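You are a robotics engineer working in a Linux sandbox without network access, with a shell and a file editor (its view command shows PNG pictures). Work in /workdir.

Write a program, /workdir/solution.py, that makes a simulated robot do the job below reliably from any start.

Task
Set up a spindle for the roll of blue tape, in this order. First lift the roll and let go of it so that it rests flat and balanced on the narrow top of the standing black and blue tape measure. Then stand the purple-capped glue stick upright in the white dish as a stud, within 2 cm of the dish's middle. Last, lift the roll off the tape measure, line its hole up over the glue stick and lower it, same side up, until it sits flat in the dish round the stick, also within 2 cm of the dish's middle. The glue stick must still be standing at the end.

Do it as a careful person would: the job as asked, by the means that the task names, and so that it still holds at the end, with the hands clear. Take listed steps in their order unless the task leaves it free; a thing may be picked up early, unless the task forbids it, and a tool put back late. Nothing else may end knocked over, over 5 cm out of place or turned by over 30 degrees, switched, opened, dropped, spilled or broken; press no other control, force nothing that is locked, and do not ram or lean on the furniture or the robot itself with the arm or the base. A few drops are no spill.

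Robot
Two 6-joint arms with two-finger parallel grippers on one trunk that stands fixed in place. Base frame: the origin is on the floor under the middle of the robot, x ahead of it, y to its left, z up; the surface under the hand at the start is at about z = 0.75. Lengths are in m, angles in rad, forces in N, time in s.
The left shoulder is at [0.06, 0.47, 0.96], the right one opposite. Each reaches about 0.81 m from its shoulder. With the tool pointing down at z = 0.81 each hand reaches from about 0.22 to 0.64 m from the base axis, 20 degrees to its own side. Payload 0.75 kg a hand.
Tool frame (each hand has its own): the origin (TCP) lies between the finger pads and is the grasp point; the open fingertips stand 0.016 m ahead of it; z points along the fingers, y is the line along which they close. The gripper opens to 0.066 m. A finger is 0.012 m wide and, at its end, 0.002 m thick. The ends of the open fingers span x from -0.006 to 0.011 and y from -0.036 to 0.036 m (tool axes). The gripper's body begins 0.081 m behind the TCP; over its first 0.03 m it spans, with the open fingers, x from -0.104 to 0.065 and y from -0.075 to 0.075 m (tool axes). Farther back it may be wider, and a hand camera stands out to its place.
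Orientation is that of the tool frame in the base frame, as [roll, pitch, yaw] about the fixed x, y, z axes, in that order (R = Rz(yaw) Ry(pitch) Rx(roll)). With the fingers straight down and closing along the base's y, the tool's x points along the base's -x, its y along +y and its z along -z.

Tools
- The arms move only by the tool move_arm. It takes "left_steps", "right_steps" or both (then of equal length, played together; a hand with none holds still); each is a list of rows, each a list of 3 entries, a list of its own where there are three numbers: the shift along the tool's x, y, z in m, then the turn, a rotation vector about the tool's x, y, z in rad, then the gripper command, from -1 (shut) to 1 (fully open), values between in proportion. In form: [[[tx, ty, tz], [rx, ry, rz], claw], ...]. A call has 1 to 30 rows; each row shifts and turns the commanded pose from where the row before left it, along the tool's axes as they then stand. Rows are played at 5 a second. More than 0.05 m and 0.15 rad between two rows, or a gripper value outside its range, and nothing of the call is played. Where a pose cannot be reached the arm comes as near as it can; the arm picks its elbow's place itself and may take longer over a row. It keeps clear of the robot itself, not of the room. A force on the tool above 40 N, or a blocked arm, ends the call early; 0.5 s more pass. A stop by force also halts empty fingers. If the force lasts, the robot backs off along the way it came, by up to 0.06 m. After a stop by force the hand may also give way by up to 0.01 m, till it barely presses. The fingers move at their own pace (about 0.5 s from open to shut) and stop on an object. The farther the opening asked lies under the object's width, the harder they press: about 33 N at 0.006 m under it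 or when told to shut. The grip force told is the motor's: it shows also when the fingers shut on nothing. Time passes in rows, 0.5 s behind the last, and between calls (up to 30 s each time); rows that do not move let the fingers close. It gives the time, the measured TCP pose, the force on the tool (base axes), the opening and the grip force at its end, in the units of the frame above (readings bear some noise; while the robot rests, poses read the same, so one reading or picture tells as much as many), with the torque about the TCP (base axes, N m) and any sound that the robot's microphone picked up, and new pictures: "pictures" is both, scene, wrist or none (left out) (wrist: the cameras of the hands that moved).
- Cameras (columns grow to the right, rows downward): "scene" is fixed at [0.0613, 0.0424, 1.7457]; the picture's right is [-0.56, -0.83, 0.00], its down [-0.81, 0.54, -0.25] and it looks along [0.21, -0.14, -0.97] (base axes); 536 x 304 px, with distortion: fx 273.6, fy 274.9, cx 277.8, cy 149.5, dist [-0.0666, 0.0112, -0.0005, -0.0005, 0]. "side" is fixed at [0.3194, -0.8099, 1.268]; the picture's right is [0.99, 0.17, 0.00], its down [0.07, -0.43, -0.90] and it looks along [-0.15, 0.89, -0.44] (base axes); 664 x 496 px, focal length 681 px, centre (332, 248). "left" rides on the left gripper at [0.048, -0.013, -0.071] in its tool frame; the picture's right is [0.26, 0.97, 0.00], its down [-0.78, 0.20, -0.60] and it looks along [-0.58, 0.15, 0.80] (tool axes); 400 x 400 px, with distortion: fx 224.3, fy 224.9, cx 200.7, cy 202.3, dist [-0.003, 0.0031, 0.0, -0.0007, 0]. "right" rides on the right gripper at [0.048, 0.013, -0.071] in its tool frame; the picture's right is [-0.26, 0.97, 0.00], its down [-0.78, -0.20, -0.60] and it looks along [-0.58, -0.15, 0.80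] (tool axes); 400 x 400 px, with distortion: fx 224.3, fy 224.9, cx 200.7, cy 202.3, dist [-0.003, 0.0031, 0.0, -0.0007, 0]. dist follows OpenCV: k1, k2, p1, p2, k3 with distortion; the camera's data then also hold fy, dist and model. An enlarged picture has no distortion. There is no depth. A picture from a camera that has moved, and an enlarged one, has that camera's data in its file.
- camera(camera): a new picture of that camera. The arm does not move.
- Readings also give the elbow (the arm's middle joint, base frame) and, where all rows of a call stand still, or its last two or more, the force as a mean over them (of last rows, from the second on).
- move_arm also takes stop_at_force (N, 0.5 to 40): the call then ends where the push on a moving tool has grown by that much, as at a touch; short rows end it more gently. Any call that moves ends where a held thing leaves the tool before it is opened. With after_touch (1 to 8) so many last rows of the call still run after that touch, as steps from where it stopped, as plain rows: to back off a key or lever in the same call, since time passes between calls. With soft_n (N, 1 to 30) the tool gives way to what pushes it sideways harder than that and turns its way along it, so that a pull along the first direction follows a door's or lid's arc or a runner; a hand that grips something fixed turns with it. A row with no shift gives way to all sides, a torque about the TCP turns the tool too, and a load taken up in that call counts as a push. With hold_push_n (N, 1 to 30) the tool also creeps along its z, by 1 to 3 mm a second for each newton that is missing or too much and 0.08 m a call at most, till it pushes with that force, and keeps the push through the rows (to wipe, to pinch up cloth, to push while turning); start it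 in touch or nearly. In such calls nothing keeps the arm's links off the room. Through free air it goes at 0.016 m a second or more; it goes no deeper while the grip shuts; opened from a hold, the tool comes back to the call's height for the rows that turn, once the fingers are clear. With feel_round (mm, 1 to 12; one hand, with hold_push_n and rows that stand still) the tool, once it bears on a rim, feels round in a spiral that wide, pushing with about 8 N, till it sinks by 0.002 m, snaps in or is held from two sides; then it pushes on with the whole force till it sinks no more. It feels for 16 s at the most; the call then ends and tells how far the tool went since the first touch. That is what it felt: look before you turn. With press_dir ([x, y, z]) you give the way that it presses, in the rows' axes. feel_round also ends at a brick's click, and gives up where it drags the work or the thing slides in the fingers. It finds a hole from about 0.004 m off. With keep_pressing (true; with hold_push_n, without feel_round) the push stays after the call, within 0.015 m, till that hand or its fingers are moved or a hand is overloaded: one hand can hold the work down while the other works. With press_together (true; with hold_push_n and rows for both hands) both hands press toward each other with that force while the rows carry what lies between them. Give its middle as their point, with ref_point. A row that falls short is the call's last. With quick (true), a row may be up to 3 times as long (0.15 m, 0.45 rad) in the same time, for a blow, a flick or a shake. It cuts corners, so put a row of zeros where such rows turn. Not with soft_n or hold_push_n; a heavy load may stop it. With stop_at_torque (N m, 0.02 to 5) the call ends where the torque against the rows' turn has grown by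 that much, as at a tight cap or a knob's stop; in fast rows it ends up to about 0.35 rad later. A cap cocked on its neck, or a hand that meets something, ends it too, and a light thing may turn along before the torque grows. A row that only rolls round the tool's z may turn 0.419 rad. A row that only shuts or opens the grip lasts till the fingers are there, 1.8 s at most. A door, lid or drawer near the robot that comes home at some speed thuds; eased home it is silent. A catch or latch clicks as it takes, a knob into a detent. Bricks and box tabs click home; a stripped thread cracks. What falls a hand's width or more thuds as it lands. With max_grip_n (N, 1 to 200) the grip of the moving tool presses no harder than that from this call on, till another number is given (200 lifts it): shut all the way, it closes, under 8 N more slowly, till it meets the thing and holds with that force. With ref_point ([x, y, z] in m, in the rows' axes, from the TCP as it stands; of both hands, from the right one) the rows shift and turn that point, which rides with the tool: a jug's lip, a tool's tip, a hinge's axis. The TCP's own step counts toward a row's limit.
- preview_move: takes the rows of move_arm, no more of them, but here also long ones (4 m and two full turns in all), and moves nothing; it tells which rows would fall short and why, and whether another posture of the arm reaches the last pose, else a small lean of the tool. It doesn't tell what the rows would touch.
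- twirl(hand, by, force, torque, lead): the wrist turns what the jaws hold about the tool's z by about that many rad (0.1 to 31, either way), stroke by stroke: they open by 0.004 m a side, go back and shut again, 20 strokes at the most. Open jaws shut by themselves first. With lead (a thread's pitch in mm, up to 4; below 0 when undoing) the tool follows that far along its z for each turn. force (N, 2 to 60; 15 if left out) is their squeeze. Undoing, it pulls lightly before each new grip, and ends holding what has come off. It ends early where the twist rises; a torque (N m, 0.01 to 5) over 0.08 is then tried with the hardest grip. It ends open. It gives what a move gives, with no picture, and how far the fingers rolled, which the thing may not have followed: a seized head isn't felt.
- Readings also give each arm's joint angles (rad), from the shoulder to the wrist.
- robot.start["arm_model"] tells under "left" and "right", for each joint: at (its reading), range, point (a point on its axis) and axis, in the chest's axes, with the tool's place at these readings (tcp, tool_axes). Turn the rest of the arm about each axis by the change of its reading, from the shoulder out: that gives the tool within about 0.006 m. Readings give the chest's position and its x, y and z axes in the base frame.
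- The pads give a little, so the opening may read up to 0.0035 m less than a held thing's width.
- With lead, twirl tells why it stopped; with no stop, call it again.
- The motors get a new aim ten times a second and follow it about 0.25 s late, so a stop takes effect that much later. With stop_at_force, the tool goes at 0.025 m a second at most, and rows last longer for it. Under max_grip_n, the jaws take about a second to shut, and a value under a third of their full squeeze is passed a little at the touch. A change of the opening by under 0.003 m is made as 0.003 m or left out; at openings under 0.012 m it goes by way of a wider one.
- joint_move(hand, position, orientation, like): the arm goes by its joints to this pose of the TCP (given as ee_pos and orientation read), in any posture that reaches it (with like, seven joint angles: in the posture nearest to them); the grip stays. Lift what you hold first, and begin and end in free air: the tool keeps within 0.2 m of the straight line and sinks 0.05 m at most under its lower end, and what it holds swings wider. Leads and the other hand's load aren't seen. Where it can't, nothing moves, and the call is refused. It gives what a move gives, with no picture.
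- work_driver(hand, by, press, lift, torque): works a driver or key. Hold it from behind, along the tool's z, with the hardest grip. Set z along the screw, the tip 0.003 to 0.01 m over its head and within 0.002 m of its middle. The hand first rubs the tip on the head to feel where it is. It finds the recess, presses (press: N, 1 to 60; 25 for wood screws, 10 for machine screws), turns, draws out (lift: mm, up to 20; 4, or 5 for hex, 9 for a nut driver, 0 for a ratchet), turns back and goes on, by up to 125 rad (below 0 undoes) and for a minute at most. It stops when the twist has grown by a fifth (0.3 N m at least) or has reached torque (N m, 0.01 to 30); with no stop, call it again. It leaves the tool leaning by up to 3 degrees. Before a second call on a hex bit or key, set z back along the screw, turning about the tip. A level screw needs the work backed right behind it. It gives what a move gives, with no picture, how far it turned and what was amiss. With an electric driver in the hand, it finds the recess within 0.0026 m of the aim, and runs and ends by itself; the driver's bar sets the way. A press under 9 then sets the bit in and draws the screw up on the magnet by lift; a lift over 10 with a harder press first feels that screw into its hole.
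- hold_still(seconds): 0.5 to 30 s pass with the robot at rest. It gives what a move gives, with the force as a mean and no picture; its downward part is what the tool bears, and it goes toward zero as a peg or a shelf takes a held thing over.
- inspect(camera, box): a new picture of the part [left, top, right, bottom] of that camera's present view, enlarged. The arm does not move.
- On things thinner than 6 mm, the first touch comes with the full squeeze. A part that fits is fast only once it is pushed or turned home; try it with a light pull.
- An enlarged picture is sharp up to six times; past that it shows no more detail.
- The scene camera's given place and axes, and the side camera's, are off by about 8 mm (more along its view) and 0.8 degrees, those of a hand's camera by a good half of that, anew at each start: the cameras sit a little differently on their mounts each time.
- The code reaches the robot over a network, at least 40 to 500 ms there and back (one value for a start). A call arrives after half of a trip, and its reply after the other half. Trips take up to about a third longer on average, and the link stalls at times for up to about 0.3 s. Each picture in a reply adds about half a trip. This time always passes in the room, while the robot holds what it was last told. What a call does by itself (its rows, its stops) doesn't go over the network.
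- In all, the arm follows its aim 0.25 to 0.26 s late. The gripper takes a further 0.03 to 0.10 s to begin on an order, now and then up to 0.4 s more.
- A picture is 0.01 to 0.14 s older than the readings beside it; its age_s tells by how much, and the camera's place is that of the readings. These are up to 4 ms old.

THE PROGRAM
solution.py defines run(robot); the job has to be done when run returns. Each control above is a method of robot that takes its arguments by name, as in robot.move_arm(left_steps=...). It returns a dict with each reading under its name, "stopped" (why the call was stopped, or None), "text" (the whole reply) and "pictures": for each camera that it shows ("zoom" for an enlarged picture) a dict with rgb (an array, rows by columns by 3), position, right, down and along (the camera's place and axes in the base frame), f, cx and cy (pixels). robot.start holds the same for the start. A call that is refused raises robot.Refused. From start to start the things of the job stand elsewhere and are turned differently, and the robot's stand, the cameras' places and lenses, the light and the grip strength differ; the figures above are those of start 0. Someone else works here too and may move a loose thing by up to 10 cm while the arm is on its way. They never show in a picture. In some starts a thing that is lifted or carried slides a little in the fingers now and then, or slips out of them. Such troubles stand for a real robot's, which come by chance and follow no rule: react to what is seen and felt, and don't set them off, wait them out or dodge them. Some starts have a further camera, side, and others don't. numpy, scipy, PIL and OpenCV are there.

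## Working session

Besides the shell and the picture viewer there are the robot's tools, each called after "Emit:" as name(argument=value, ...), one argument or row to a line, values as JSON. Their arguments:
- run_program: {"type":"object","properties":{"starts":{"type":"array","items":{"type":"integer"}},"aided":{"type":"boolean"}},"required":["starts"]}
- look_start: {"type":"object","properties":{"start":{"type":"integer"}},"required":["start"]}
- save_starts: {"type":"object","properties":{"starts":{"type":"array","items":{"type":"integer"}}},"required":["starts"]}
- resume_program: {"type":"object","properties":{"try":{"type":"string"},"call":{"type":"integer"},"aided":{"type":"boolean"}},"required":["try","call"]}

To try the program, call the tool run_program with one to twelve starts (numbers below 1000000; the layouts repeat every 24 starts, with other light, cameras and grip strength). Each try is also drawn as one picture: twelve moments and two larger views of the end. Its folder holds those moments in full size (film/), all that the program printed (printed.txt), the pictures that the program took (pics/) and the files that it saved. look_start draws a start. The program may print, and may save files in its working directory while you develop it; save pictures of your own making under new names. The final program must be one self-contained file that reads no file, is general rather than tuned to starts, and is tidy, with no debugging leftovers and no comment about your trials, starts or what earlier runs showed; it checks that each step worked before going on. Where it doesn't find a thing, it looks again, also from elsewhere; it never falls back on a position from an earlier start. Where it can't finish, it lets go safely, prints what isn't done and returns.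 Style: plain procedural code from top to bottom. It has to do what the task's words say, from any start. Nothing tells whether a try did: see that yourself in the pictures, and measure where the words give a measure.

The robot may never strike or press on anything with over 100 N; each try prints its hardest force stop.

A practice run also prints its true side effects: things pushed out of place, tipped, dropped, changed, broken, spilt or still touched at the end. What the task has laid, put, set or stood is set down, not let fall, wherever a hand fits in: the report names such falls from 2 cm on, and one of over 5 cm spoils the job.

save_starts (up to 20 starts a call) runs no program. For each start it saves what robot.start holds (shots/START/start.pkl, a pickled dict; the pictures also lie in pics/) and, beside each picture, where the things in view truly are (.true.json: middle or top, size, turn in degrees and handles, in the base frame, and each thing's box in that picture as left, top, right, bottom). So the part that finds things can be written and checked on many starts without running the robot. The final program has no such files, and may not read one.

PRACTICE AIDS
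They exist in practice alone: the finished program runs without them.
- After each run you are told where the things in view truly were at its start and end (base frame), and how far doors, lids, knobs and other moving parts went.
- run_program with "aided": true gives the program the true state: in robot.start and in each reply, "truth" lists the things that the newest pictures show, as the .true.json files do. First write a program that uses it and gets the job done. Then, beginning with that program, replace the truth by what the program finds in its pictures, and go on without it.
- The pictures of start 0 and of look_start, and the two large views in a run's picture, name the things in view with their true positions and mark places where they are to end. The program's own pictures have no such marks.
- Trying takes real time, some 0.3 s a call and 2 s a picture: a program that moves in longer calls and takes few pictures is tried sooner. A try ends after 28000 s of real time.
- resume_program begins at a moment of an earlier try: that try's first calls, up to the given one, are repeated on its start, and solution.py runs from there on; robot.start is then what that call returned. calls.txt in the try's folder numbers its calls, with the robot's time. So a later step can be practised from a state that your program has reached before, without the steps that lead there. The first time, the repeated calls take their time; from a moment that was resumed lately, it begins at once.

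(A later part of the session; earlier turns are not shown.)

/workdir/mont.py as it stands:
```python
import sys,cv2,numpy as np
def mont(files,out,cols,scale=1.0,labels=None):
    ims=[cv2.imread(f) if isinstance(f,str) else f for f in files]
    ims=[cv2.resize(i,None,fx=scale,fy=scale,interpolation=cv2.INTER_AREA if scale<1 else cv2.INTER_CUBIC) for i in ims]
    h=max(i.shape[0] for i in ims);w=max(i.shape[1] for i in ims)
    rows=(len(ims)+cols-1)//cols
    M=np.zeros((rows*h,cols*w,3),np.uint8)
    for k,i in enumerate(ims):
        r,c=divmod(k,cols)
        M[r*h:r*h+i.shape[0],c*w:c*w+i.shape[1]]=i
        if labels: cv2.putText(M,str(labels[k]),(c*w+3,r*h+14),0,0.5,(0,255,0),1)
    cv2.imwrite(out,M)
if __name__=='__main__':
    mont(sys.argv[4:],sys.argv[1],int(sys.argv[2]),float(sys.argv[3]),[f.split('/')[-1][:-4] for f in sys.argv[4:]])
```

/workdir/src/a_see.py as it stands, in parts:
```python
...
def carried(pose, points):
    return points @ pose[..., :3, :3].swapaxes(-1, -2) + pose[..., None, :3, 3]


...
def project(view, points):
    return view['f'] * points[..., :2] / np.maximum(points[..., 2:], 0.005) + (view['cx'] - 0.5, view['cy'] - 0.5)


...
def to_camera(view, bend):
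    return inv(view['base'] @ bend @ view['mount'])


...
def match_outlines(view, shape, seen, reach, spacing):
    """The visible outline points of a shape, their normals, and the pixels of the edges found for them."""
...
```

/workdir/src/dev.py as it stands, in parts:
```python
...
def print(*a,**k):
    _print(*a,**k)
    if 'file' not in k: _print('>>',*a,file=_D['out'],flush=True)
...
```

```bash
cd /workdir && grep -h "fit" runs/008_start{5,0,7}/dev.txt | cut -c1-70 | paste - - -; grep -n "STOPPED" runs/008_start4/dev.txt | cut -c1-300; awk '/roll to tape/,/glue stick to dish/' runs/008_start4/dev.txt | cut -c1-175 | sed 's/rel .* d \[/d [/' | tail -42;  awk '/roll to glue/,0' runs/008_start4/dev.txt | cut -c1-175 | head -18
```

```text
  fit0 c3 calibrate other q=0.60 pose [ 4.7 -4.2  0.8] tilt 0.0 rel [ 	  fit1 c6 calibrate other q=0.35 pose [ 3.7 -4.  -0.4] tilt 0.0 rel [ 	  fit2 c9 calibrate other q=0.57 pose [ 5.3 -4.3  1.3] tilt 0.0 rel [ 
  fit3 c12 calibrate other q=0.56 pose [ 5.4 -4.3  1.7] tilt 0.0 rel [	  fit4 c15 calibrate other q=0.48 pose [ 4.2 -4.1  0.7] tilt 0.0 rel [	  fit5 c18 calibrate other q=0.43 pose [ 3.7 -4.  -0.4] tilt 0.0 rel [
  fit0 c3 calibrate other q=0.50 pose [-1.5  5.3  1. ] tilt 0.0 rel [-	  fit1 c6 calibrate other q=0.47 pose [-1.7  4.8 -0.5] tilt 0.0 rel [-	  fit2 c9 calibrate other q=0.52 pose [-1.4  5.3  0.7] tilt 0.0 rel [-
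  fit3 c12 calibrate other q=0.55 pose [-1.4  4.8 -0.1] tilt 0.0 rel [	  fit4 c15 calibrate other q=0.52 pose [-1.   5.5  0.1] tilt 0.0 rel [	  fit5 c18 calibrate other q=0.51 pose [-0.8  4.9 -0.4] tilt 0.0 rel [
  fit0 c3 calibrate other q=0.66 pose [-0.3 -1.7  1.9] tilt 0.0 rel [-	  fit1 c6 calibrate other q=0.51 pose [ 0.9  0.3 -0.2] tilt 0.0 rel [ 	  fit2 c9 calibrate other q=0.67 pose [ 0.6 -1.1  0.4] tilt 0.0 rel [ 
  fit3 c12 calibrate other q=0.55 pose [ 0.8  0.2 -0. ] tilt 0.0 rel [	  fit4 c15 calibrate other q=0.49 pose [-0.7 -1.4  0.2] tilt 0.0 rel [	  fit5 c18 calibrate other q=0.56 pose [-0.6  0.   0.4] tilt 0.0 rel [
112:   STOPPED stopped in row 1 (right hand): the force on the tool passed its limit at 40 N (the readings are from after the stop); the commanded pose is now the measured one | clock: 128.5
c24 t33 sink l at [300.5 -77.  805.4] err [-0.4  1.1  0.3] rot [-0.  -0.3  0.4] gap 65.9
  fit14 c25 follow roll q=0.89 pose [303.5 -78.  759.5] tilt 0.0 d [-0.2 -0.4 -0.2] bend [ 0.9  3.9 -0.1] [ 2.5 -0.4 -0.6] T[25] [301. -76. 759.] tilt 0 y
c26 t35 line_up short -2.7 l at [298.8 -76.3 801.2] err [-1.9  0.2 28.4] rot [ 0.  -0.   0.1] gap 65.9
c27 t36 line_up short -2.0 l at [298.4 -75.7 797.7] err [-2.6  0.1 24.9] rot [0.1 0.4 0.1] gap 65.9
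c28 t37 line_up short 0.1 l at [299.5 -78.6 796.3] err [ 0.5 -0.  23.5] rot [0.  0.1 0.1] gap 65.9
c29 t38 lower short 1.6 l at [299.6 -79.3 785.9] err [ 1.2 -0.2 13.1] rot [ 0.   0.1 -0. ] gap 65.9
c30 t39 lower short 1.7 l at [299.8 -80.1 782.6] err [ 2.  -0.4  9.8] rot [ 0.  -0.1  0.1] gap 65.9
c31 t40 lower short 0.6 l at [299.9 -80.4 778.2] err [ 2.3 -0.4  5.4] rot [ 0.  -0.2  0.1] gap 65.9
c32 t42 lower short 2.1 l at [300.1 -80.9 775.3] err [ 2.8 -0.4  2.5] rot [ 0.  -0.4  0.1] gap 65.9
c33 t42 lower short -0.9 l at [299.2 -79.8 771.9] err [ 1.5 -0.8 -0.9] rot [ 0.  -0.4  0.1] gap 65.9
  fit15 c35 check_grasp roll q=0.82 pose [ 2.8  0.2 11.5] tilt 159.7 d [-0.3 -0.5 -0. ] bend [0. 0. 0.] [-0.  0.  0.] T[35] [301. -76. 760.] tilt 0 yaw -1
c36 t47 rise l at [297.6 -76.1 874. ] err [ -3.9  -0.  -33.6] rot [ 0.2  3.2 -0.3] gap 60.1
c37 t48 rise l at [298.1 -79.7 908.9] err [-0.4 -1.   1.3] rot [-0.1  0.2  0.2] gap 60.1
  fit16 c38 check_grasp roll q=0.84 pose [ 2.9  0.2 11.5] tilt 160.0 d [ 0. -0. -0.] bend [-0.  0.  0.] [ 0.  0. -0.] T[38] [298. -77. 897.] tilt 0 yaw -1
c39 t51 travel l at [214.3  66.7 909.3] err [1.6 2.8 9.5] rot [ 0.1 -1.4  0.3] gap 60.1
  fit17 c40 check_grasp roll q=0.82 pose [ 2.9  0.2 11.5] tilt 160.0 d [ 0. -0.  0.] bend [-0.  0. -0.] [ 0. -0.  0.] T[40] [214.  71. 896.] tilt 1 yaw -1
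  fit18 c42 search tape measure q=0.69 pose [289.6 106.3 783. ] tilt 0.0 d [-7.9 -1.9  3.3] bend [ 2.3  4.5 -0.9] [ 2.4  0.4 -1.2] T[42] [284. 107. 783
  fit19 c42 search tape measure q=0.74 pose [289.4 100.9 783. ] tilt 0.0 d [ 5.1  2.1 -3.5] bend [-0.2  3.2  1.9] [ 2.6  0.  -0.2] T[42] [284. 107. 783
  fit20 c42 search tape measure q=0.21 pose [259.5 122.3 783. ] tilt 0.0 d [-0.6 -0.4  0.5] bend [ 1.   4.  -0.4] [ 2.5 -0.4 -0.6] T[42] [284. 107. 783
c43 t55 travel l at [346.  147.2 909.2] err [-1.3 -3.8  7.8] rot [-0.7 -1.6 -0.7] gap 60.1
  fit21 c44 check_grasp roll q=0.88 pose [ 2.9  0.2 11.5] tilt 160.0 d [-0.  0.  0.] bend [ 0. -0. -0.] [ 0.  0. -0.] T[44] [347. 150. 896.] tilt 2 yaw -1
  fit22 c45 follow tape measure q=0.75 pose [285.6 101.8 783. ] tilt 0.1 d [ 7.4  2.  -1.1] bend [-1.9 -0.1  1. ] [ 2.2 -0.1 -2. ] T[45] [284. 107. 783
c46 t58 travel l at [286.3 104.9 903.8] err [1.1 2.3 3.7] rot [-0.3 -0.3  0.6] gap 60.1
c47 t59 sink l at [284.8 101.6 885. ] err [ 3.1 -0.7  1.2] rot [ 0.2  0.1 -0. ] gap 60.1
c48 t60 sink l at [282.9 103.7 875. ] err [ 0.3 -1.2 -0.1] rot [ 0.1  0.1 -0.2] gap 60.1
  fit23 c49 check_grasp roll q=0.85 pose [ 2.9  0.2 11.5] tilt 160.0 d [ 0. -0.  0.] bend [-0.  0. -0.] [-0. -0.  0.] T[49] [283. 107. 862.] tilt 1 yaw -1
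  fit24 c50 follow tape measure q=0.84 pose [284.8 102.4 783. ] tilt 0.1 d [-0.7 -0.5 -1.1] bend [-0.4 -0.3  1.8] [ 2.  -0.1 -2.2] T[50] [284. 107. 783.] 
c51 t63 sink l at [284.  103.2 858.7] err [ 1.1 -0.3 -0.6] rot [-0.1 -0.2 -0. ] gap 60.1
  fit25 c52 check_grasp roll q=0.84 pose [ 2.9  0.2 11.5] tilt 160.0 d [-0.  0.  0.] bend [ 0. -0. -0.] [0. 0. 0.] T[52] [285. 107. 846.] tilt 1 yaw -170.
  fit26 c53 follow tape measure q=0.91 pose [284.5 102.7 783. ] tilt 0.1 d [ 0.2 -0.4 -0.5] bend [-0.5 -0.2  2.3] [ 1.7  0.2 -2.3] T[53] [284. 107. 783.] 
c54 t65 line_up short -0.9 l at [282.8 104.8 856.3] err [-0.2 -0.3 16.5] rot [ 0.1  0.3 -0. ] gap 60.1
c55 t66 lower short 2.3 l at [282.4 105.7 846.6] err [-1.1 -0.1  6.8] rot [ 0.2  0.1 -0. ] gap 60.1
c56 t67 lower short -0.2 l at [282.7 105.7 841.4] err [-1.   0.1  1.6] rot [ 0.2 -0.  -0. ] gap 60.1
c57 t68 lower short 2.4 l at [283.4 104.5 838.8] err [ 0.4  0.1 -1. ] rot [ 0.1 -0.3 -0. ] gap 60.1
c58 t69 lower short 4.5 l at [284.2 102.5 838.3] err [ 2.5 -0.3 -1.5] rot [-0.  -0.9  0.2] gap 60.1
>> touch at -1.5
c59 t71 put short -5.9 l at [284.2 102.7 838.4] err [ 2.4 -0.2 -1.4] rot [-0.  -0.7  0.2] gap 60.1
c61 t74 rise l at [280.4 112.2 886.2] err [ -7.9   0.9 -17.4] rot [ 0.2  2.2 -0.1] gap 65.9
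c62 t75 rise l at [285.  103.9 903.6] err [1.6 0.4 0. ] rot [-0.   0.  -0.1] gap 65.9
  fit27 c63 put roll q=0.89 pose [288.5 102.  824. ] tilt 6.5 d [0.1 3.5 0.7] bend [-0.6 -0.4  2.2] [ 1.7  0.2 -2.3] T[63] [287. 106. 825.] tilt 6 yaw -16
>> roll put: off [ 4.  -0.6 -2. ] mm, tilt 6.5, share 0.89
>> glue stick to dish by right cost 0.00 lean 0
>> roll to glue stick by right cost 1.38 lean 15
c113 t139 travel r at [291.4 100.5 954.9] err [ 1.3 -3.3  7.5] rot [-1.4 -0.  -0.4] gap 65.9
  fit46 c115 search roll q=0.93 pose [287.  111.7 824. ] tilt 6.5 rel [ 27.2   5.6 129. ] d [ 1.3 -0.9  0.7] bend [-1.8  1.  -0.3] [-1.8  0.   1.4] T[115] [287. 106. 825.] til
  fit47 c115 search roll q=0.26 pose [301.8 119.9 759.5] tilt 0.0 rel [ 29.2  -4.6 192.7] d [ 0.8 -0.2 -1.5] bend [-1.6  1.1  2. ] [-1.5  0.5  1.3] T[115] [287. 106. 825.] til
  fit48 c115 search roll q=0.24 pose [298.4 127.2 759.5] tilt 0.0 rel [ 29.8  -4.3 193. ] d [ 17.8 -13.6  -5.6] bend [-5.8  3.8  2.7] [-2.4  0.   1.4] T[115] [287. 106. 825.] 
c116 t142 sink r at [286.3 105.6 943.5] err [-3.8 -4.3  8.6] rot [ 0.4 -0.4 33.9] gap 65.9
c117 t144 sink r at [281.3 100.  926. ] err [-10.8  -1.6   2.5] rot [-0.  -0.1 18.7] gap 65.9
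c118 t145 sink r at [281.6 100.8 929.8] err [-9.9 -1.6 23.8] rot [-0.1 -1.  16.7] gap 65.9
c119 t146 sink r at [281.3  99.2 914.9] err [-11.5  -1.9   5.1] rot [ 0.   0.2 15.4] gap 65.9
c120 t147 sink r at [281.4  99.4 922.7] err [-11.3  -1.9  27.8] rot [ 0.  -0.6 14.6] gap 65.9
c121 t148 sink r at [281.5  99.5 917.8] err [-11.2  -2.   15.1] rot [ 0.1 -0.6 13.6] gap 65.9
c122 t149 sink r at [281.   98.4 915.4] err [-12.4  -1.9  17.6] rot [ 0.2 -0.4 12.3] gap 65.9
c123 t150 sink r at [280.9  98.7 921.4] err [-12.1  -1.7  26. ] rot [-0.1 -1.  11.3] gap 65.9
c124 t151 sink r at [280.8  99.3 920.4] err [-11.6  -1.4  19. ] rot [ 0.  -1.3 10.8] gap 65.9
c125 t152 sink r at [280.2  98.1 919.1] err [-13.   -1.3  18.7] rot [-0.  -0.8 10.5] gap 65.9
c126 t153 sink r at [280.2  98.7 915.8] err [-12.4  -1.1  16.7] rot [ 0.2 -0.9  9.6] gap 65.9
c127 t154 sink r at [280.3  97.9 916.6] err [-13.1  -1.5  20.8] rot [ 0.1 -0.9  9.3] gap 65.9
  fit49 c128 follow roll q=0.91 pose [290.8 107.2 824. ] tilt 4.9 rel [11.6  9.2 92. ] d [-6.  -0.9  0. ] bend [ 0.5 -0.2  0.3] [-0.   0.4  1. ] T[128] [287. 106. 825.] tilt 6
```

```bash
cd /workdir && sed -n 106,116p runs/008_start4/dev.txt | cut -c1-400; python3 mont.py v/a.png 3 1 runs/008_start5/d000.jpg runs/008_start0/d000.jpg runs/008_start7/d000.jpg runs/008_start4/d049.jpg runs/008_start4/d050.jpg runs/008_start4/d046.jpg; tail -25 runs/008_start4/calls.txt | cut -c1-150 | head -8; python3 -c "
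import pickle;m=pickle.load(open('shots/0/start.pkl','rb'))['arm_model'];print(m['right']['range'])"
```

```text
c102 t122 sink r at [ 306.9 -399.5  839.6] err [-0.1  0.1 -0.1] rot [-0.2  0.1  0.1] gap 23.0
  fit43 c103 check_grasp glue stick q=0.98 pose [ 0.3 -0.  12.9] tilt 179.4 rel [ 0.3 -0.  12.9] d [ 0.1 -0.  -0. ] bend [-0.  0.  0.] [-0. -0. -0.] T[103] [ 303. -400.  826.] tilt 1 yaw 141.0
  fit44 c104 follow dish q=0.90 pose [ 308.6 -398.9  762. ] tilt 0.1 rel [-0.3  0.7 76.7] d [-0.2  0.2  0.1] bend [-1.6  0.9  0.7] [-1.8  0.5  1.3] T[104] [ 304. -401.  762.] tilt 0 yaw -80.0
c105 t124 lower short 0.6 r at [ 308.2 -399.6  828.2] err [0.8 0.1 8.6] rot [-0.4  0.3 -0. ] gap 23.0
c106 t126 lower short 3.0 r at [ 309.8 -399.7  819.2] err [ 2.3 -0.5 -0.4] rot [-0.5 -0.4  0.1] gap 23.0
c107 t127 lower short 3.8 r at [ 311.7 -399.1  818. ] err [ 4.3 -0.4 -1.6] rot [-0.5 -1.4 -0. ] gap 23.0
   STOPPED stopped in row 1 (right hand): the force on the tool passed its limit at 40 N (the readings are from after the stop); the commanded pose is now the measured one | clock: 128.5
left_ee_pos: [0.2953, 0.5008, 1.0315]
left_orientation: [-3.099, 0.012, -3.135]
left_wrist_force: [-1.4, -0.8, 0.1]
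left_torque: [-0.04, -0.01, 0.02]
115 139.5 s inspect
116 142.1 s move_arm
117 143.9 s move_arm
118 144.9 s move_arm
119 146.0 s move_arm
120 147.0 s move_arm
121 148.0 s move_arm
122 149.1 s move_arm
[[-3.05433, 3.05433], [-1.81514, 1.22173], [0.0, 0.0], [0.03491, 3.10669], [-3.05433, 3.05433], [-1.8326, 2.19911], [-3.05433, 3.05433]]
```

View /workdir/runs/008_start4/film.png

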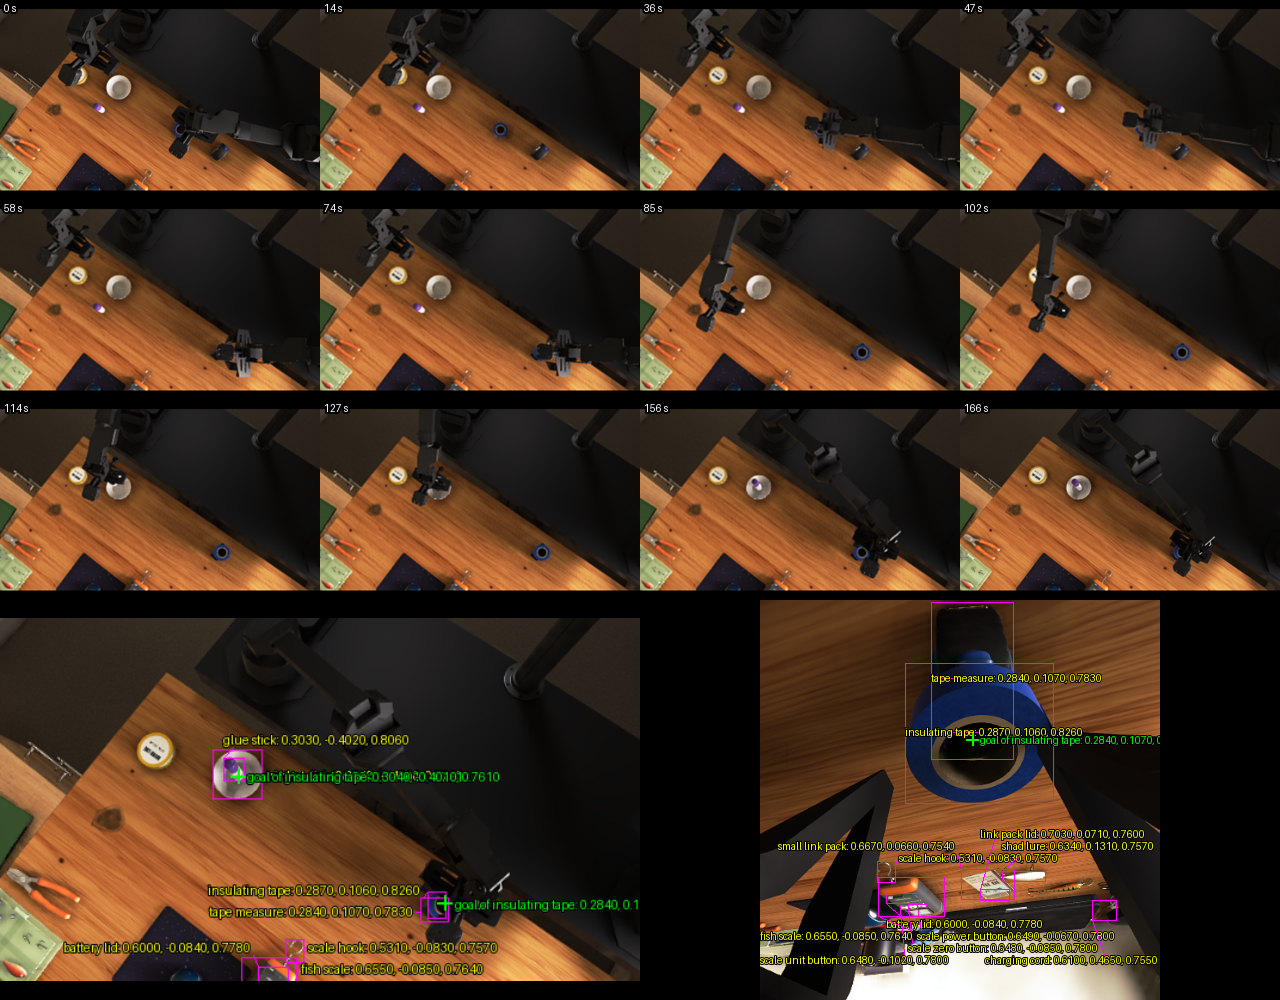

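View /workdir/v/a.png

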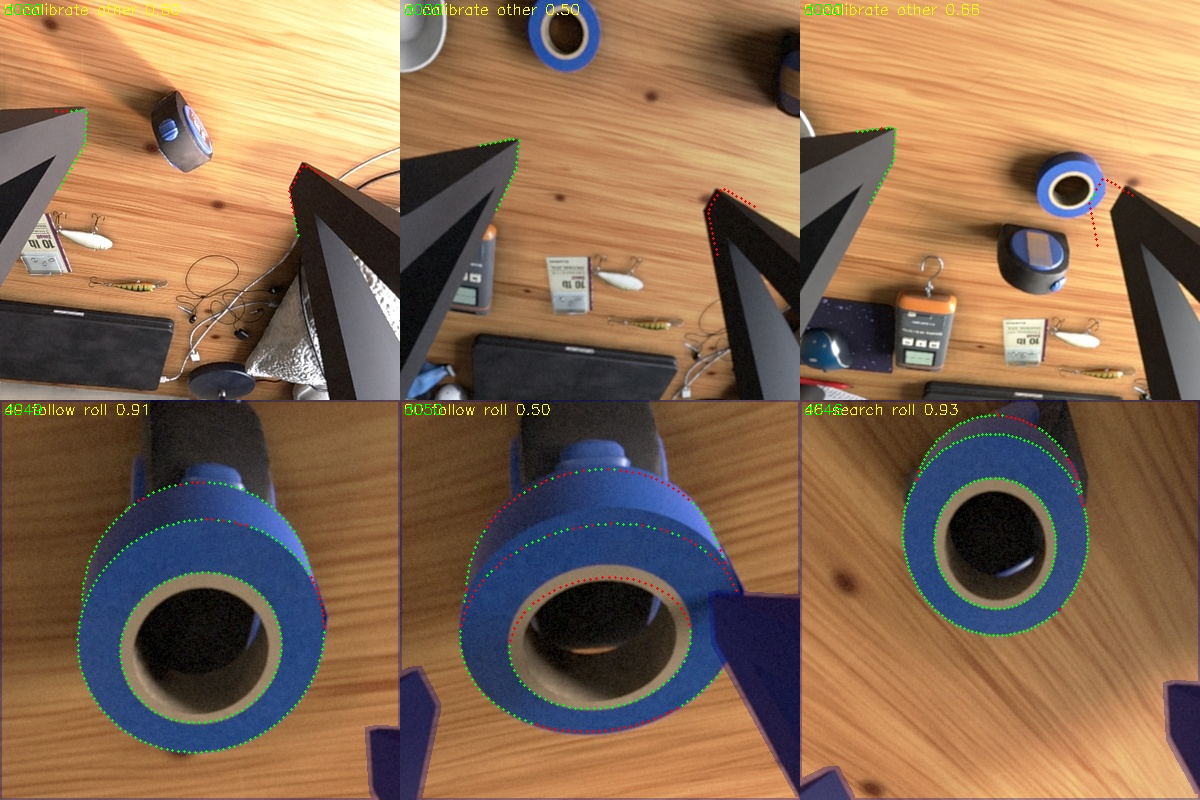

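```bash
cd /workdir && sed -n 117,136p runs/008_start4/dev.txt | cut -c1-200
```

```text
left_finger_gap: 0.0659
left_grasp_force: 0.0
left_joint angles: [-0.168, -0.401, 0.0, 2.066, 0.044, 1.471, -0.166]
left_elbow: [-0.0019,
c108 t128 lower short 4.1 r at [ 312.1 -398.5  817.1] err [ 4.8  0.1 -2.5] rot [-0.3 -2.1  0.1] gap 23.0
>> touch at -2.5
c109 t130 put short -5.0 r at [ 309.1 -399.7  818.1] err [ 1.6 -0.3 -1.5] rot [-0.4 -1.2  0.1] gap 23.0
c111 t133 rise r at [ 308.3 -401.1  899. ] err [-1.2 -1.1 -3.8] rot [-0.1  0.4 -0.1] gap 65.9
  fit45 c112 put glue stick q=0.90 pose [ 307.8 -400.9  806.1] tilt 0.3 rel [ 4.1  0.6 92.3] d [ 3.4 -1.7 -1.8] bend [-1.7  1.   0.8] [-1.8  0.4  1.3] T[112] [ 303. -402.  806.] tilt 0 yaw 141.0
>> glue stick put: off [-0.8 -2.1  0.1] mm, tilt 0.3, share 0.90
>> roll to glue stick by right cost 1.38 lean 15
c113 t139 travel r at [291.4 100.5 954.9] err [ 1.3 -3.3  7.5] rot [-1.4 -0.  -0.4] gap 65.9
  fit46 c115 search roll q=0.93 pose [287.  111.7 824. ] tilt 6.5 rel [ 27.2   5.6 129. ] d [ 1.3 -0.9  0.7] bend [-1.8  1.  -0.3] [-1.8  0.   1.4] T[115] [287. 106. 825.] tilt 6 yaw -169.0
  fit47 c115 search roll q=0.26 pose [301.8 119.9 759.5] tilt 0.0 rel [ 29.2  -4.6 192.7] d [ 0.8 -0.2 -1.5] bend [-1.6  1.1  2. ] [-1.5  0.5  1.3] T[115] [287. 106. 825.] tilt 6 yaw -169.0
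  fit48 c115 search roll q=0.24 pose [298.4 127.2 759.5] tilt 0.0 rel [ 29.8  -4.3 193. ] d [ 17.8 -13.6  -5.6] bend [-5.8  3.8  2.7] [-2.4  0.   1.4] T[115] [287. 106. 825.] tilt 6 yaw -169.0
c116 t142 sink r at [286.3 105.6 943.5] err [-3.8 -4.3  8.6] rot [ 0.4 -0.4 33.9] gap 65.9
c117 t144 sink r at [281.3 100.  926. ] err [-10.8  -1.6   2.5] rot [-0.  -0.1 18.7] gap 65.9
c118 t145 sink r at [281.6 100.8 929.8] err [-9.9 -1.6 23.8] rot [-0.1 -1.  16.7] gap 65.9
c119 t146 sink r at [281.3  99.2 914.9] err [-11.5  -1.9   5.1] rot [ 0.   0.2 15.4] gap 65.9
c120 t147 sink r at [281.4  99.4 922.7] err [-11.3  -1.9  27.8] rot [ 0.  -0.6 14.6] gap 65.9
```

```bash
cd /workdir && cat > t5.py <<'E'
import sys,pickle,time
exec(open('src/a_see.py').read())
np.set_printoptions(precision=1,suppress=True,linewidth=200)
l=pickle.load(open('runs/008_start0/fits.pkl','rb'))[0]
v=dict(l['view'],rgb=l['view']['rgb'].astype(np.float32));b=l['post']
seen=to_camera(v,b[0])@b[1];mm=.001*v['f']/seen[2,3];print(mm)
for reach in (19,8,3):
    sp,n,e=match_outlines(v,l['shape'],seen,reach,1.5*mm);u=project(v,carried(seen,sp));print(reach,((e-u)*n).sum(1))
E
python3 t5.py
```

```text
3.5346982904257764
19 [  nan   nan   nan   nan   nan   nan   nan   nan   nan   nan   4.7   nan   nan -15.8   nan  -3.    nan  -3.3   nan   nan  -3.4  -3.5   0.2   0.8   0.7   0.9   0.9   0.8   0.2   0.1   0.3   0.3  -0.
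  -0.   -0.1  -0.1  -0.1   0.   -0.    nan  -0.   -0.1   0.    0.   -0. ]
8 [ nan  nan  nan  nan  nan  nan  nan  nan  nan  nan  4.7  nan  nan  nan  nan -3.   nan -3.3  nan  nan -3.4 -3.5  0.2  0.8  0.7  0.9  0.9  0.8  0.2  0.1  0.3  0.3 -0.  -0.  -0.1 -0.1 -0.1  0.  -0.
  nan -0.  -0.1  0.   0.  -0. ]
3 [ nan  nan  4.7  4.6  nan  nan  nan  nan  nan  nan  4.5  4.6  nan  nan  nan -3.   nan  nan  nan  nan  nan  nan  0.2  0.8  0.7  0.9  0.9  0.8  0.2  0.1  0.3  0.3 -0.  -0.  -0.1 -0.1 -0.1  0.  -0.
  0.  -0.  -0.1  0.   0.  -0. ]
```

```bash
cd /workdir && cat mk.sh && wc -l src/*.py && cat src/a_see.py
```

```text
#!/bin/bash
cd /workdir; if [ "$1" = final ]; then cat src/a_see.py src/b_act.py > solution.py; else cat src/a_see.py src/b_act.py src/dev.py > solution.py; fi
python3 -m pyflakes solution.py 2>/dev/null; python3 -c "import ast;ast.parse(open('solution.py').read())"
  288 src/a_see.py
  403 src/b_act.py
   65 src/dev.py
  756 total
"""Set up a spindle: the roll onto the tape measure, the glue stick into the dish, the roll over the stick.

Things are found by colour and measured by fitting their known outlines to the pictures. The hand cameras
also measure the bend (how far the true hand lies from its readings) and how a thing sits in the fingers.
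Poses are 4 x 4 matrices. A belief is (bend, pose of a thing, covariance of the two).
"""
import cv2
import numpy as np
from scipy.ndimage import gaussian_filter1d
from scipy.spatial.distance import cdist
from scipy.spatial.transform import Rotation

ROLL, MEASURE, STICK, DISH = 'roll', 'tape measure', 'glue stick', 'dish'
TABLE = 0.75
DISH_FLOOR = TABLE + 0.0075
MEASURE_TOP = TABLE + 0.0665
HALF_HEIGHT = {ROLL: 0.0095, MEASURE: 0.033, STICK: 0.0485, DISH: 0.012}
WIDTH = {ROLL: 0.061, STICK: 0.024}
SHOULDER = {'left': np.array([0.06, 0.47, 0.96]), 'right': np.array([0.06, -0.47, 0.96])}
GOOD_FIT = 0.55
UP = np.array([0.0, 0.0, 1.0])
EYE = np.eye(4)
inv, norm = np.linalg.inv, np.linalg.norm


# ---------------------------------------------------------------- geometry

def frame(position=(0, 0, 0), turn=(0, 0, 0)):
    pose = np.zeros(np.shape(turn)[:-1] + (4, 4)) + EYE
    pose[..., :3, :3] = Rotation.from_rotvec(turn).as_matrix()
    pose[..., :3, 3] = position
    return pose


def nudged(pose, change):
    """The pose shifted by change[:3] and turned by change[3:] about its own origin."""
    result = frame(turn=change[..., 3:]) @ pose
    result[..., :3, 3] = pose[:3, 3] + change[..., :3]
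    return result


def raised(pose, height):
    return frame(height * UP) @ pose


def carried(pose, points):
    return points @ pose[..., :3, :3].swapaxes(-1, -2) + pose[..., None, :3, 3]


def tilt(pose):
    return np.degrees(np.arccos(np.clip(pose[2, 2], -1, 1)))


def apart(a, b):
    return norm(a[:2, 3] - b[:2, 3])


def grid(*axes):
    return np.stack(np.meshgrid(*axes, indexing='ij'), -1).reshape(-1, len(axes))


def spread(bend=(0, 0), shift=(0, 0, 0), turn=(0, 0, 0)):
    """A belief's covariance from the bend's shift and turn and the thing's shifts and turns (mm and degrees)."""
    deviation = np.r_[np.repeat(bend, 3), shift, turn] * np.tile(np.repeat([0.001, np.pi / 180], 3), 2)
    return np.diag(deviation ** 2 + 1e-12)


# ---------------------------------------------------------------- shapes
# A shape lists convex parts from back to front: (corner points, colour, sign, side). The sign is 1 where the
# colour lies inside the part's outline, -1 where it lies outside, and 0 for a part that only hides others.
# A part with a side shows only from that direction; a part with no colour is left out of the search.

def lathe(*rings, corners=48):
    """A round body from (radius, height) pairs in mm."""
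    angle = np.arange(corners) * 2 * np.pi / corners
    return np.concatenate([np.c_[r * np.cos(angle), r * np.sin(angle), np.full(corners, z)] for r, z in rings]) / 1000


def measure_shape():
    """The tape measure: an arched case, a blue disc on each side and a blue slider on its +x shoulder."""
    angle = np.arange(0, 201, 8)
    radius = np.interp(angle, range(0, 201, 20), [35.5, 34.4, 35, 33.9, 32.6, 31.4, 31.2, 32.7, 33, 32.8, 35.7])
    arch = np.c_[radius * np.cos(np.radians(angle)) - 1.7, radius * np.sin(np.radians(angle))]
    profile = np.r_[arch, [(-35.1, -28.7), (-33.3, -33), (32.7, -33), (35.9, -25.7)]]
    case = np.concatenate([np.insert(profile, 1, y, axis=1) for y in (-15.3, 15.3)]) / 1000
    shape = [(case, 'dark', 1, None)]
    for side in (-1, 1):
        disc = carried(frame((-0.0019, 0, 0), (-side * np.pi / 2, 0, 0)), lathe((26.7, 15.3), (26.1, 18.4)))
        shape.append((disc, None, 1, np.array([0, side, 0])))
    oval = 1000 * lathe((1, 0), corners=24)
    oval = np.sign(oval) * abs(oval) ** 0.7
    slider = np.r_[oval * (9.2, 7.1, 0), oval * (8.7, 8, 0) + 2.6 * UP] / 1000
    shoulder = frame((0.0214, 0, 0.0263), (0, 0.68, 0))
    return shape + [(carried(shoulder, slider), 'blue', 1, shoulder[:3, 2])]


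def finger(side, gap, *depths):
    """Cross-sections of a finger at these depths behind its tip, in the tool frame."""
    tip = np.array([(6, 0, 16), (-4, 0, 16), (6, 1.6, 16), (-4, 1.6, 16)]) / 1000
    taper = np.array([(8.8, 2.9, -30), (-10.4, 2.9, -30), (5.7, 13.9, -30), (-10.4, 13.9, -30)]) / 30
    return (np.concatenate([tip + taper * depth for depth in depths]) + (0, gap / 2, 0)) * (1, side, 1)


CAP = ((8.9, 48.5), (11.4, 47), (12.4, 45.2), (12.5, 42), (12.4, 10.2))
SHAPES = {
    ROLL: [(lathe((31, -9.5), (31, 9.5)), None, 1, None), (lathe((31, 9.5)), 'blue', 1, None),
           (lathe((20.4, 9.5)), 'blue', -1, None)],
    MEASURE: measure_shape(),
    STICK: [(lathe(*CAP, (12.45, -48.5)), None, 0, None), (lathe(*CAP), 'purple', 1, None)],
    DISH: [(lathe((54.2, 12), (55, 10.7), (53.8, 9.1), (41.8, -5), (35, -12)), 'white', 1, None)],
}


def body(name, pose):
    return carried(pose, SHAPES[name][0][0])


# ---------------------------------------------------------------- pictures
# A view is a picture with its camera at base @ bend @ mount, and a mask of the pixels that nothing known hides.

def project(view, points):
    return view['f'] * points[..., :2] / np.maximum(points[..., 2:], 0.005) + (view['cx'] - 0.5, view['cy'] - 0.5)


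def sample(image, pixels):
    pixels = pixels.astype(np.float32)
    return cv2.remap(image, pixels[..., 0], pixels[..., 1], cv2.INTER_LINEAR)


def warmth(rgb):
    """High on the wooden table, about zero on white and black, negative on blue and purple."""
    return np.log((rgb[..., 0] + 8) / (rgb[..., 2] + 8))


def colour_map(rgb, colour):
    """How well each pixel has the named colour, from 0 to 1."""
    def ramp(value, none, full):
        return np.clip((value - none) / (full - none), 0, 1)

    red, green, blue = np.log(rgb + 8).transpose(2, 0, 1)
    if colour == 'blue':
        return ramp(blue - red, 0, 0.5) * ramp(green - red, -0.15, 0.1)
    if colour == 'purple':
        return ramp(np.minimum(red, blue) - green, 0.05, 0.3)
    shade = ramp(rgb.mean(2), 35, 90) if colour == 'white' else ramp(rgb.mean(2), 220, 120)
    return ramp(red - blue, 0.8, 0.35) * shade


def camera_pose(picture):
    axes = np.column_stack([picture['right'], picture['down'], picture['along']])
    return frame(picture['position'], Rotation.from_matrix(axes).as_rotvec())


def to_camera(view, bend):
    return inv(view['base'] @ bend @ view['mount'])


def silhouette(view, points):
    hull = cv2.convexHull(np.round(project(view, points)).astype(np.int32))
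    return cv2.fillConvexPoly(np.zeros_like(view['free']), hull, 1)


def without(free, mask, margin):
    return free & (1 - cv2.dilate(mask, np.ones((2 * margin + 1,) * 2, np.uint8)))


def cover(view, name, seen):
    """Mark what a thing hides; `seen` is its pose before the camera."""
    mask = silhouette(view, body(name, seen))
    if name == ROLL:
        rims = [silhouette(view, carried(seen, lathe((17, z)))) for z in (-9.5, 9.5)]
        mask &= 1 - (rims[0] & rims[1])
    view['free'] = without(view['free'], mask, 4)


# ---------------------------------------------------------------- finding and measuring

def likeness(view, shape, seen):
    """For many poses before the camera: how well the parts' colours end at their outlines."""
    angle = np.arange(12) * np.pi / 6
    ways = np.c_[np.cos(angle), np.sin(angle)]
    margin = (0.003 * view['f'] / np.maximum(seen[:, 2, 3], 0.05) + 0.7)[:, None, None] * ways
    total = np.ones(len(seen))
    for points, colour, sign, _ in shape:
        if colour:
            image = colour_map(view['rgb'], colour)
            pixels = project(view, carried(seen, points[::1 + len(points) // 40]))
            rim = np.take_along_axis(pixels, (pixels @ ways.T).argmax(1)[..., None], 1)
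            contrast = sample(image, rim - margin) - sample(image, rim + margin)
            total *= np.maximum(sign * (contrast * sample(view['free'], rim)).mean(1), 0)
    return total


def candidates(view, bend, shape, rests, spots):
    """The three likeliest poses of a shape that lies in one of the given ways at one of the given spots."""
    points, colour = shape[-1][:2]
    world = to_camera(view, bend)
    size = norm(points.std(0)) * view['f'] / max(world[2] @ (*spots.mean(0), TABLE, 1), 0.1)
    hint = cv2.GaussianBlur(colour_map(view['rgb'], colour) * view['free'], (0, 0), 0.7 * size)
    poses, scores = [], []
    for rest in rests:
        trial = np.repeat(rest[None], len(spots), 0)
        trial[:, :2, 3] = spots
        trial = trial[sample(hint, project(view, carried(world @ trial, points.mean(0)[None])))[:, 0] > 0.08]
        if len(trial):
            poses.extend(trial)
            scores.extend(likeness(view, shape, world @ trial))
    best = []
    for i in np.argsort(scores)[::-1]:
        if len(best) == 3 or scores[i] < 0.03:
            break
        if all(apart(poses[i], pose) > 0.015 for pose in best):
            best.append(poses[i])
    return best


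def outline(view, seen, points, spacing):
    """Evenly spread points on a convex part's outline, with their outward normals in the picture."""
    pixels = project(view, carried(seen, points))
    hull = cv2.convexHull(pixels.astype(np.float32), returnPoints=False)[:, 0]
    hull = np.r_[hull, hull[0]]
    sides = np.diff(pixels[hull], axis=0)
    length = norm(sides, axis=1) + 1e-9
    way = np.r_[0, np.cumsum(length)]
    spots = np.linspace(0, way[-1], int(np.clip(way[-1] / spacing, 12, 300)), endpoint=False)
    i = np.searchsorted(way, spots, 'right') - 1
    share = ((spots - way[i]) / length[i])[:, None]
    return points[hull[i]] * (1 - share) + points[hull[i + 1]] * share, sides[i, ::-1] * (1, -1) / length[i, None]


def edge_offsets(view, pixels, normals, reach, sign):
    """How far along each normal the clearest step from cool to warm lies; nan where there is none."""
    steps = np.arange(-reach - 3, reach + 3.01, 0.5)
    lines = pixels[:, None] + normals[:, None] * steps[:, None]
    colours = sample(view['rgb'], lines)
    slope = 2 * norm(gaussian_filter1d(colours, 2, axis=1, order=1), axis=2)
    warming = 2 * sign * gaussian_filter1d(warmth(colours), 2.5, axis=1, order=1)
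    score = (np.sqrt(slope) * warming * sample(view['free'], lines) / (1 + (steps / reach) ** 2))[:, 6:-6]
    rows = np.arange(len(pixels))
    near = score.argmax(1)[:, None] + np.arange(3, 10)
    best = near[rows, slope[rows[:, None], near].argmax(1)]
    before, peak, after = (slope[rows, best + i] for i in (-1, 0, 1))
    offset = steps[best] + 0.25 * (before - after) / np.minimum(before - 2 * peak + after, -1e-6)
    return np.where((score.max(1) > 0.02) & (peak >= np.maximum(before, after)), offset, np.nan)


def match_outlines(view, shape, seen, reach, spacing):
    """The visible outline points of a shape, their normals, and the pixels of the edges found for them."""
    free, matches = view['free'], [np.zeros((0, 7))]
    for points, _, sign, side in reversed(shape):
        if sign and (side is None or side @ inv(seen)[:3, 3] > 0.25 * norm(seen[:3, 3])):
            spots, normals = outline(view, seen, points, spacing)
            pixels = project(view, carried(seen, spots))
            edges = pixels + normals * edge_offsets(view, pixels, normals, reach, sign)[:, None]
            matches.append(np.c_[spots, normals, edges][sample(free, pixels[None])[0] > 0])
        free = without(free, silhouette(view, carried(seen, points)), 2)
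    return np.split(np.concatenate(matches), [3, 5], axis=1)


def fit(view, shape, belief):
    """Update a belief from a picture. Also gives the share of the visible outline that lies on edges."""
    bend, pose, covariance = belief
    prior = inv(covariance)

    def seen(change):
        return to_camera(view, nudged(bend, change[..., :6])) @ nudged(pose, change[..., 6:])

    def refine(change, reach):
        mm = 0.001 * view['f'] / max(seen(change)[2, 3], 0.05)
        for width in np.maximum(reach * mm * np.array([1, 0.8, 0.5, 0.3, 0.2, 0.1]), 3):
            spots, normals, edges = match_outlines(view, shape, seen(change), width, 1.5 * mm)
            visible, found = len(spots), ~np.isnan(edges[:, 0])
            if found.sum() < 12:
                return belief, 0.0
            for _ in range(3):
                trials = seen(change + 1e-6 * np.eye(13, 12, -1))
                misses = ((project(view, carried(trials, spots)) - edges) * normals).sum(2)[:, found]
                miss, slopes = misses[0], (misses[1:] - misses[0]) / 1e-6
                weight = 1 / (1 + (4 * miss / width) ** 2) / (mm + 1) ** 2
                information = slopes * weight @ slopes.T + prior
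                change = change - np.linalg.solve(information, slopes @ (weight * miss) + prior @ change)
        share = (abs(miss) < 0.3 * mm + 0.5).sum() / max(visible, 35)
        return (nudged(bend, change[:6]), nudged(pose, change[6:]), inv(information)), share

    guesses = np.random.default_rng(0).normal(size=(4000, 12)) @ np.linalg.cholesky(covariance).T
    likeliest = guesses[likeness(view, shape, seen(guesses)).argmax()]
    results = [refine(np.zeros(12), 1.5), refine(np.zeros(12), 6), refine(likeliest, 3)]
    return max(results, key=lambda result: result[1])
```

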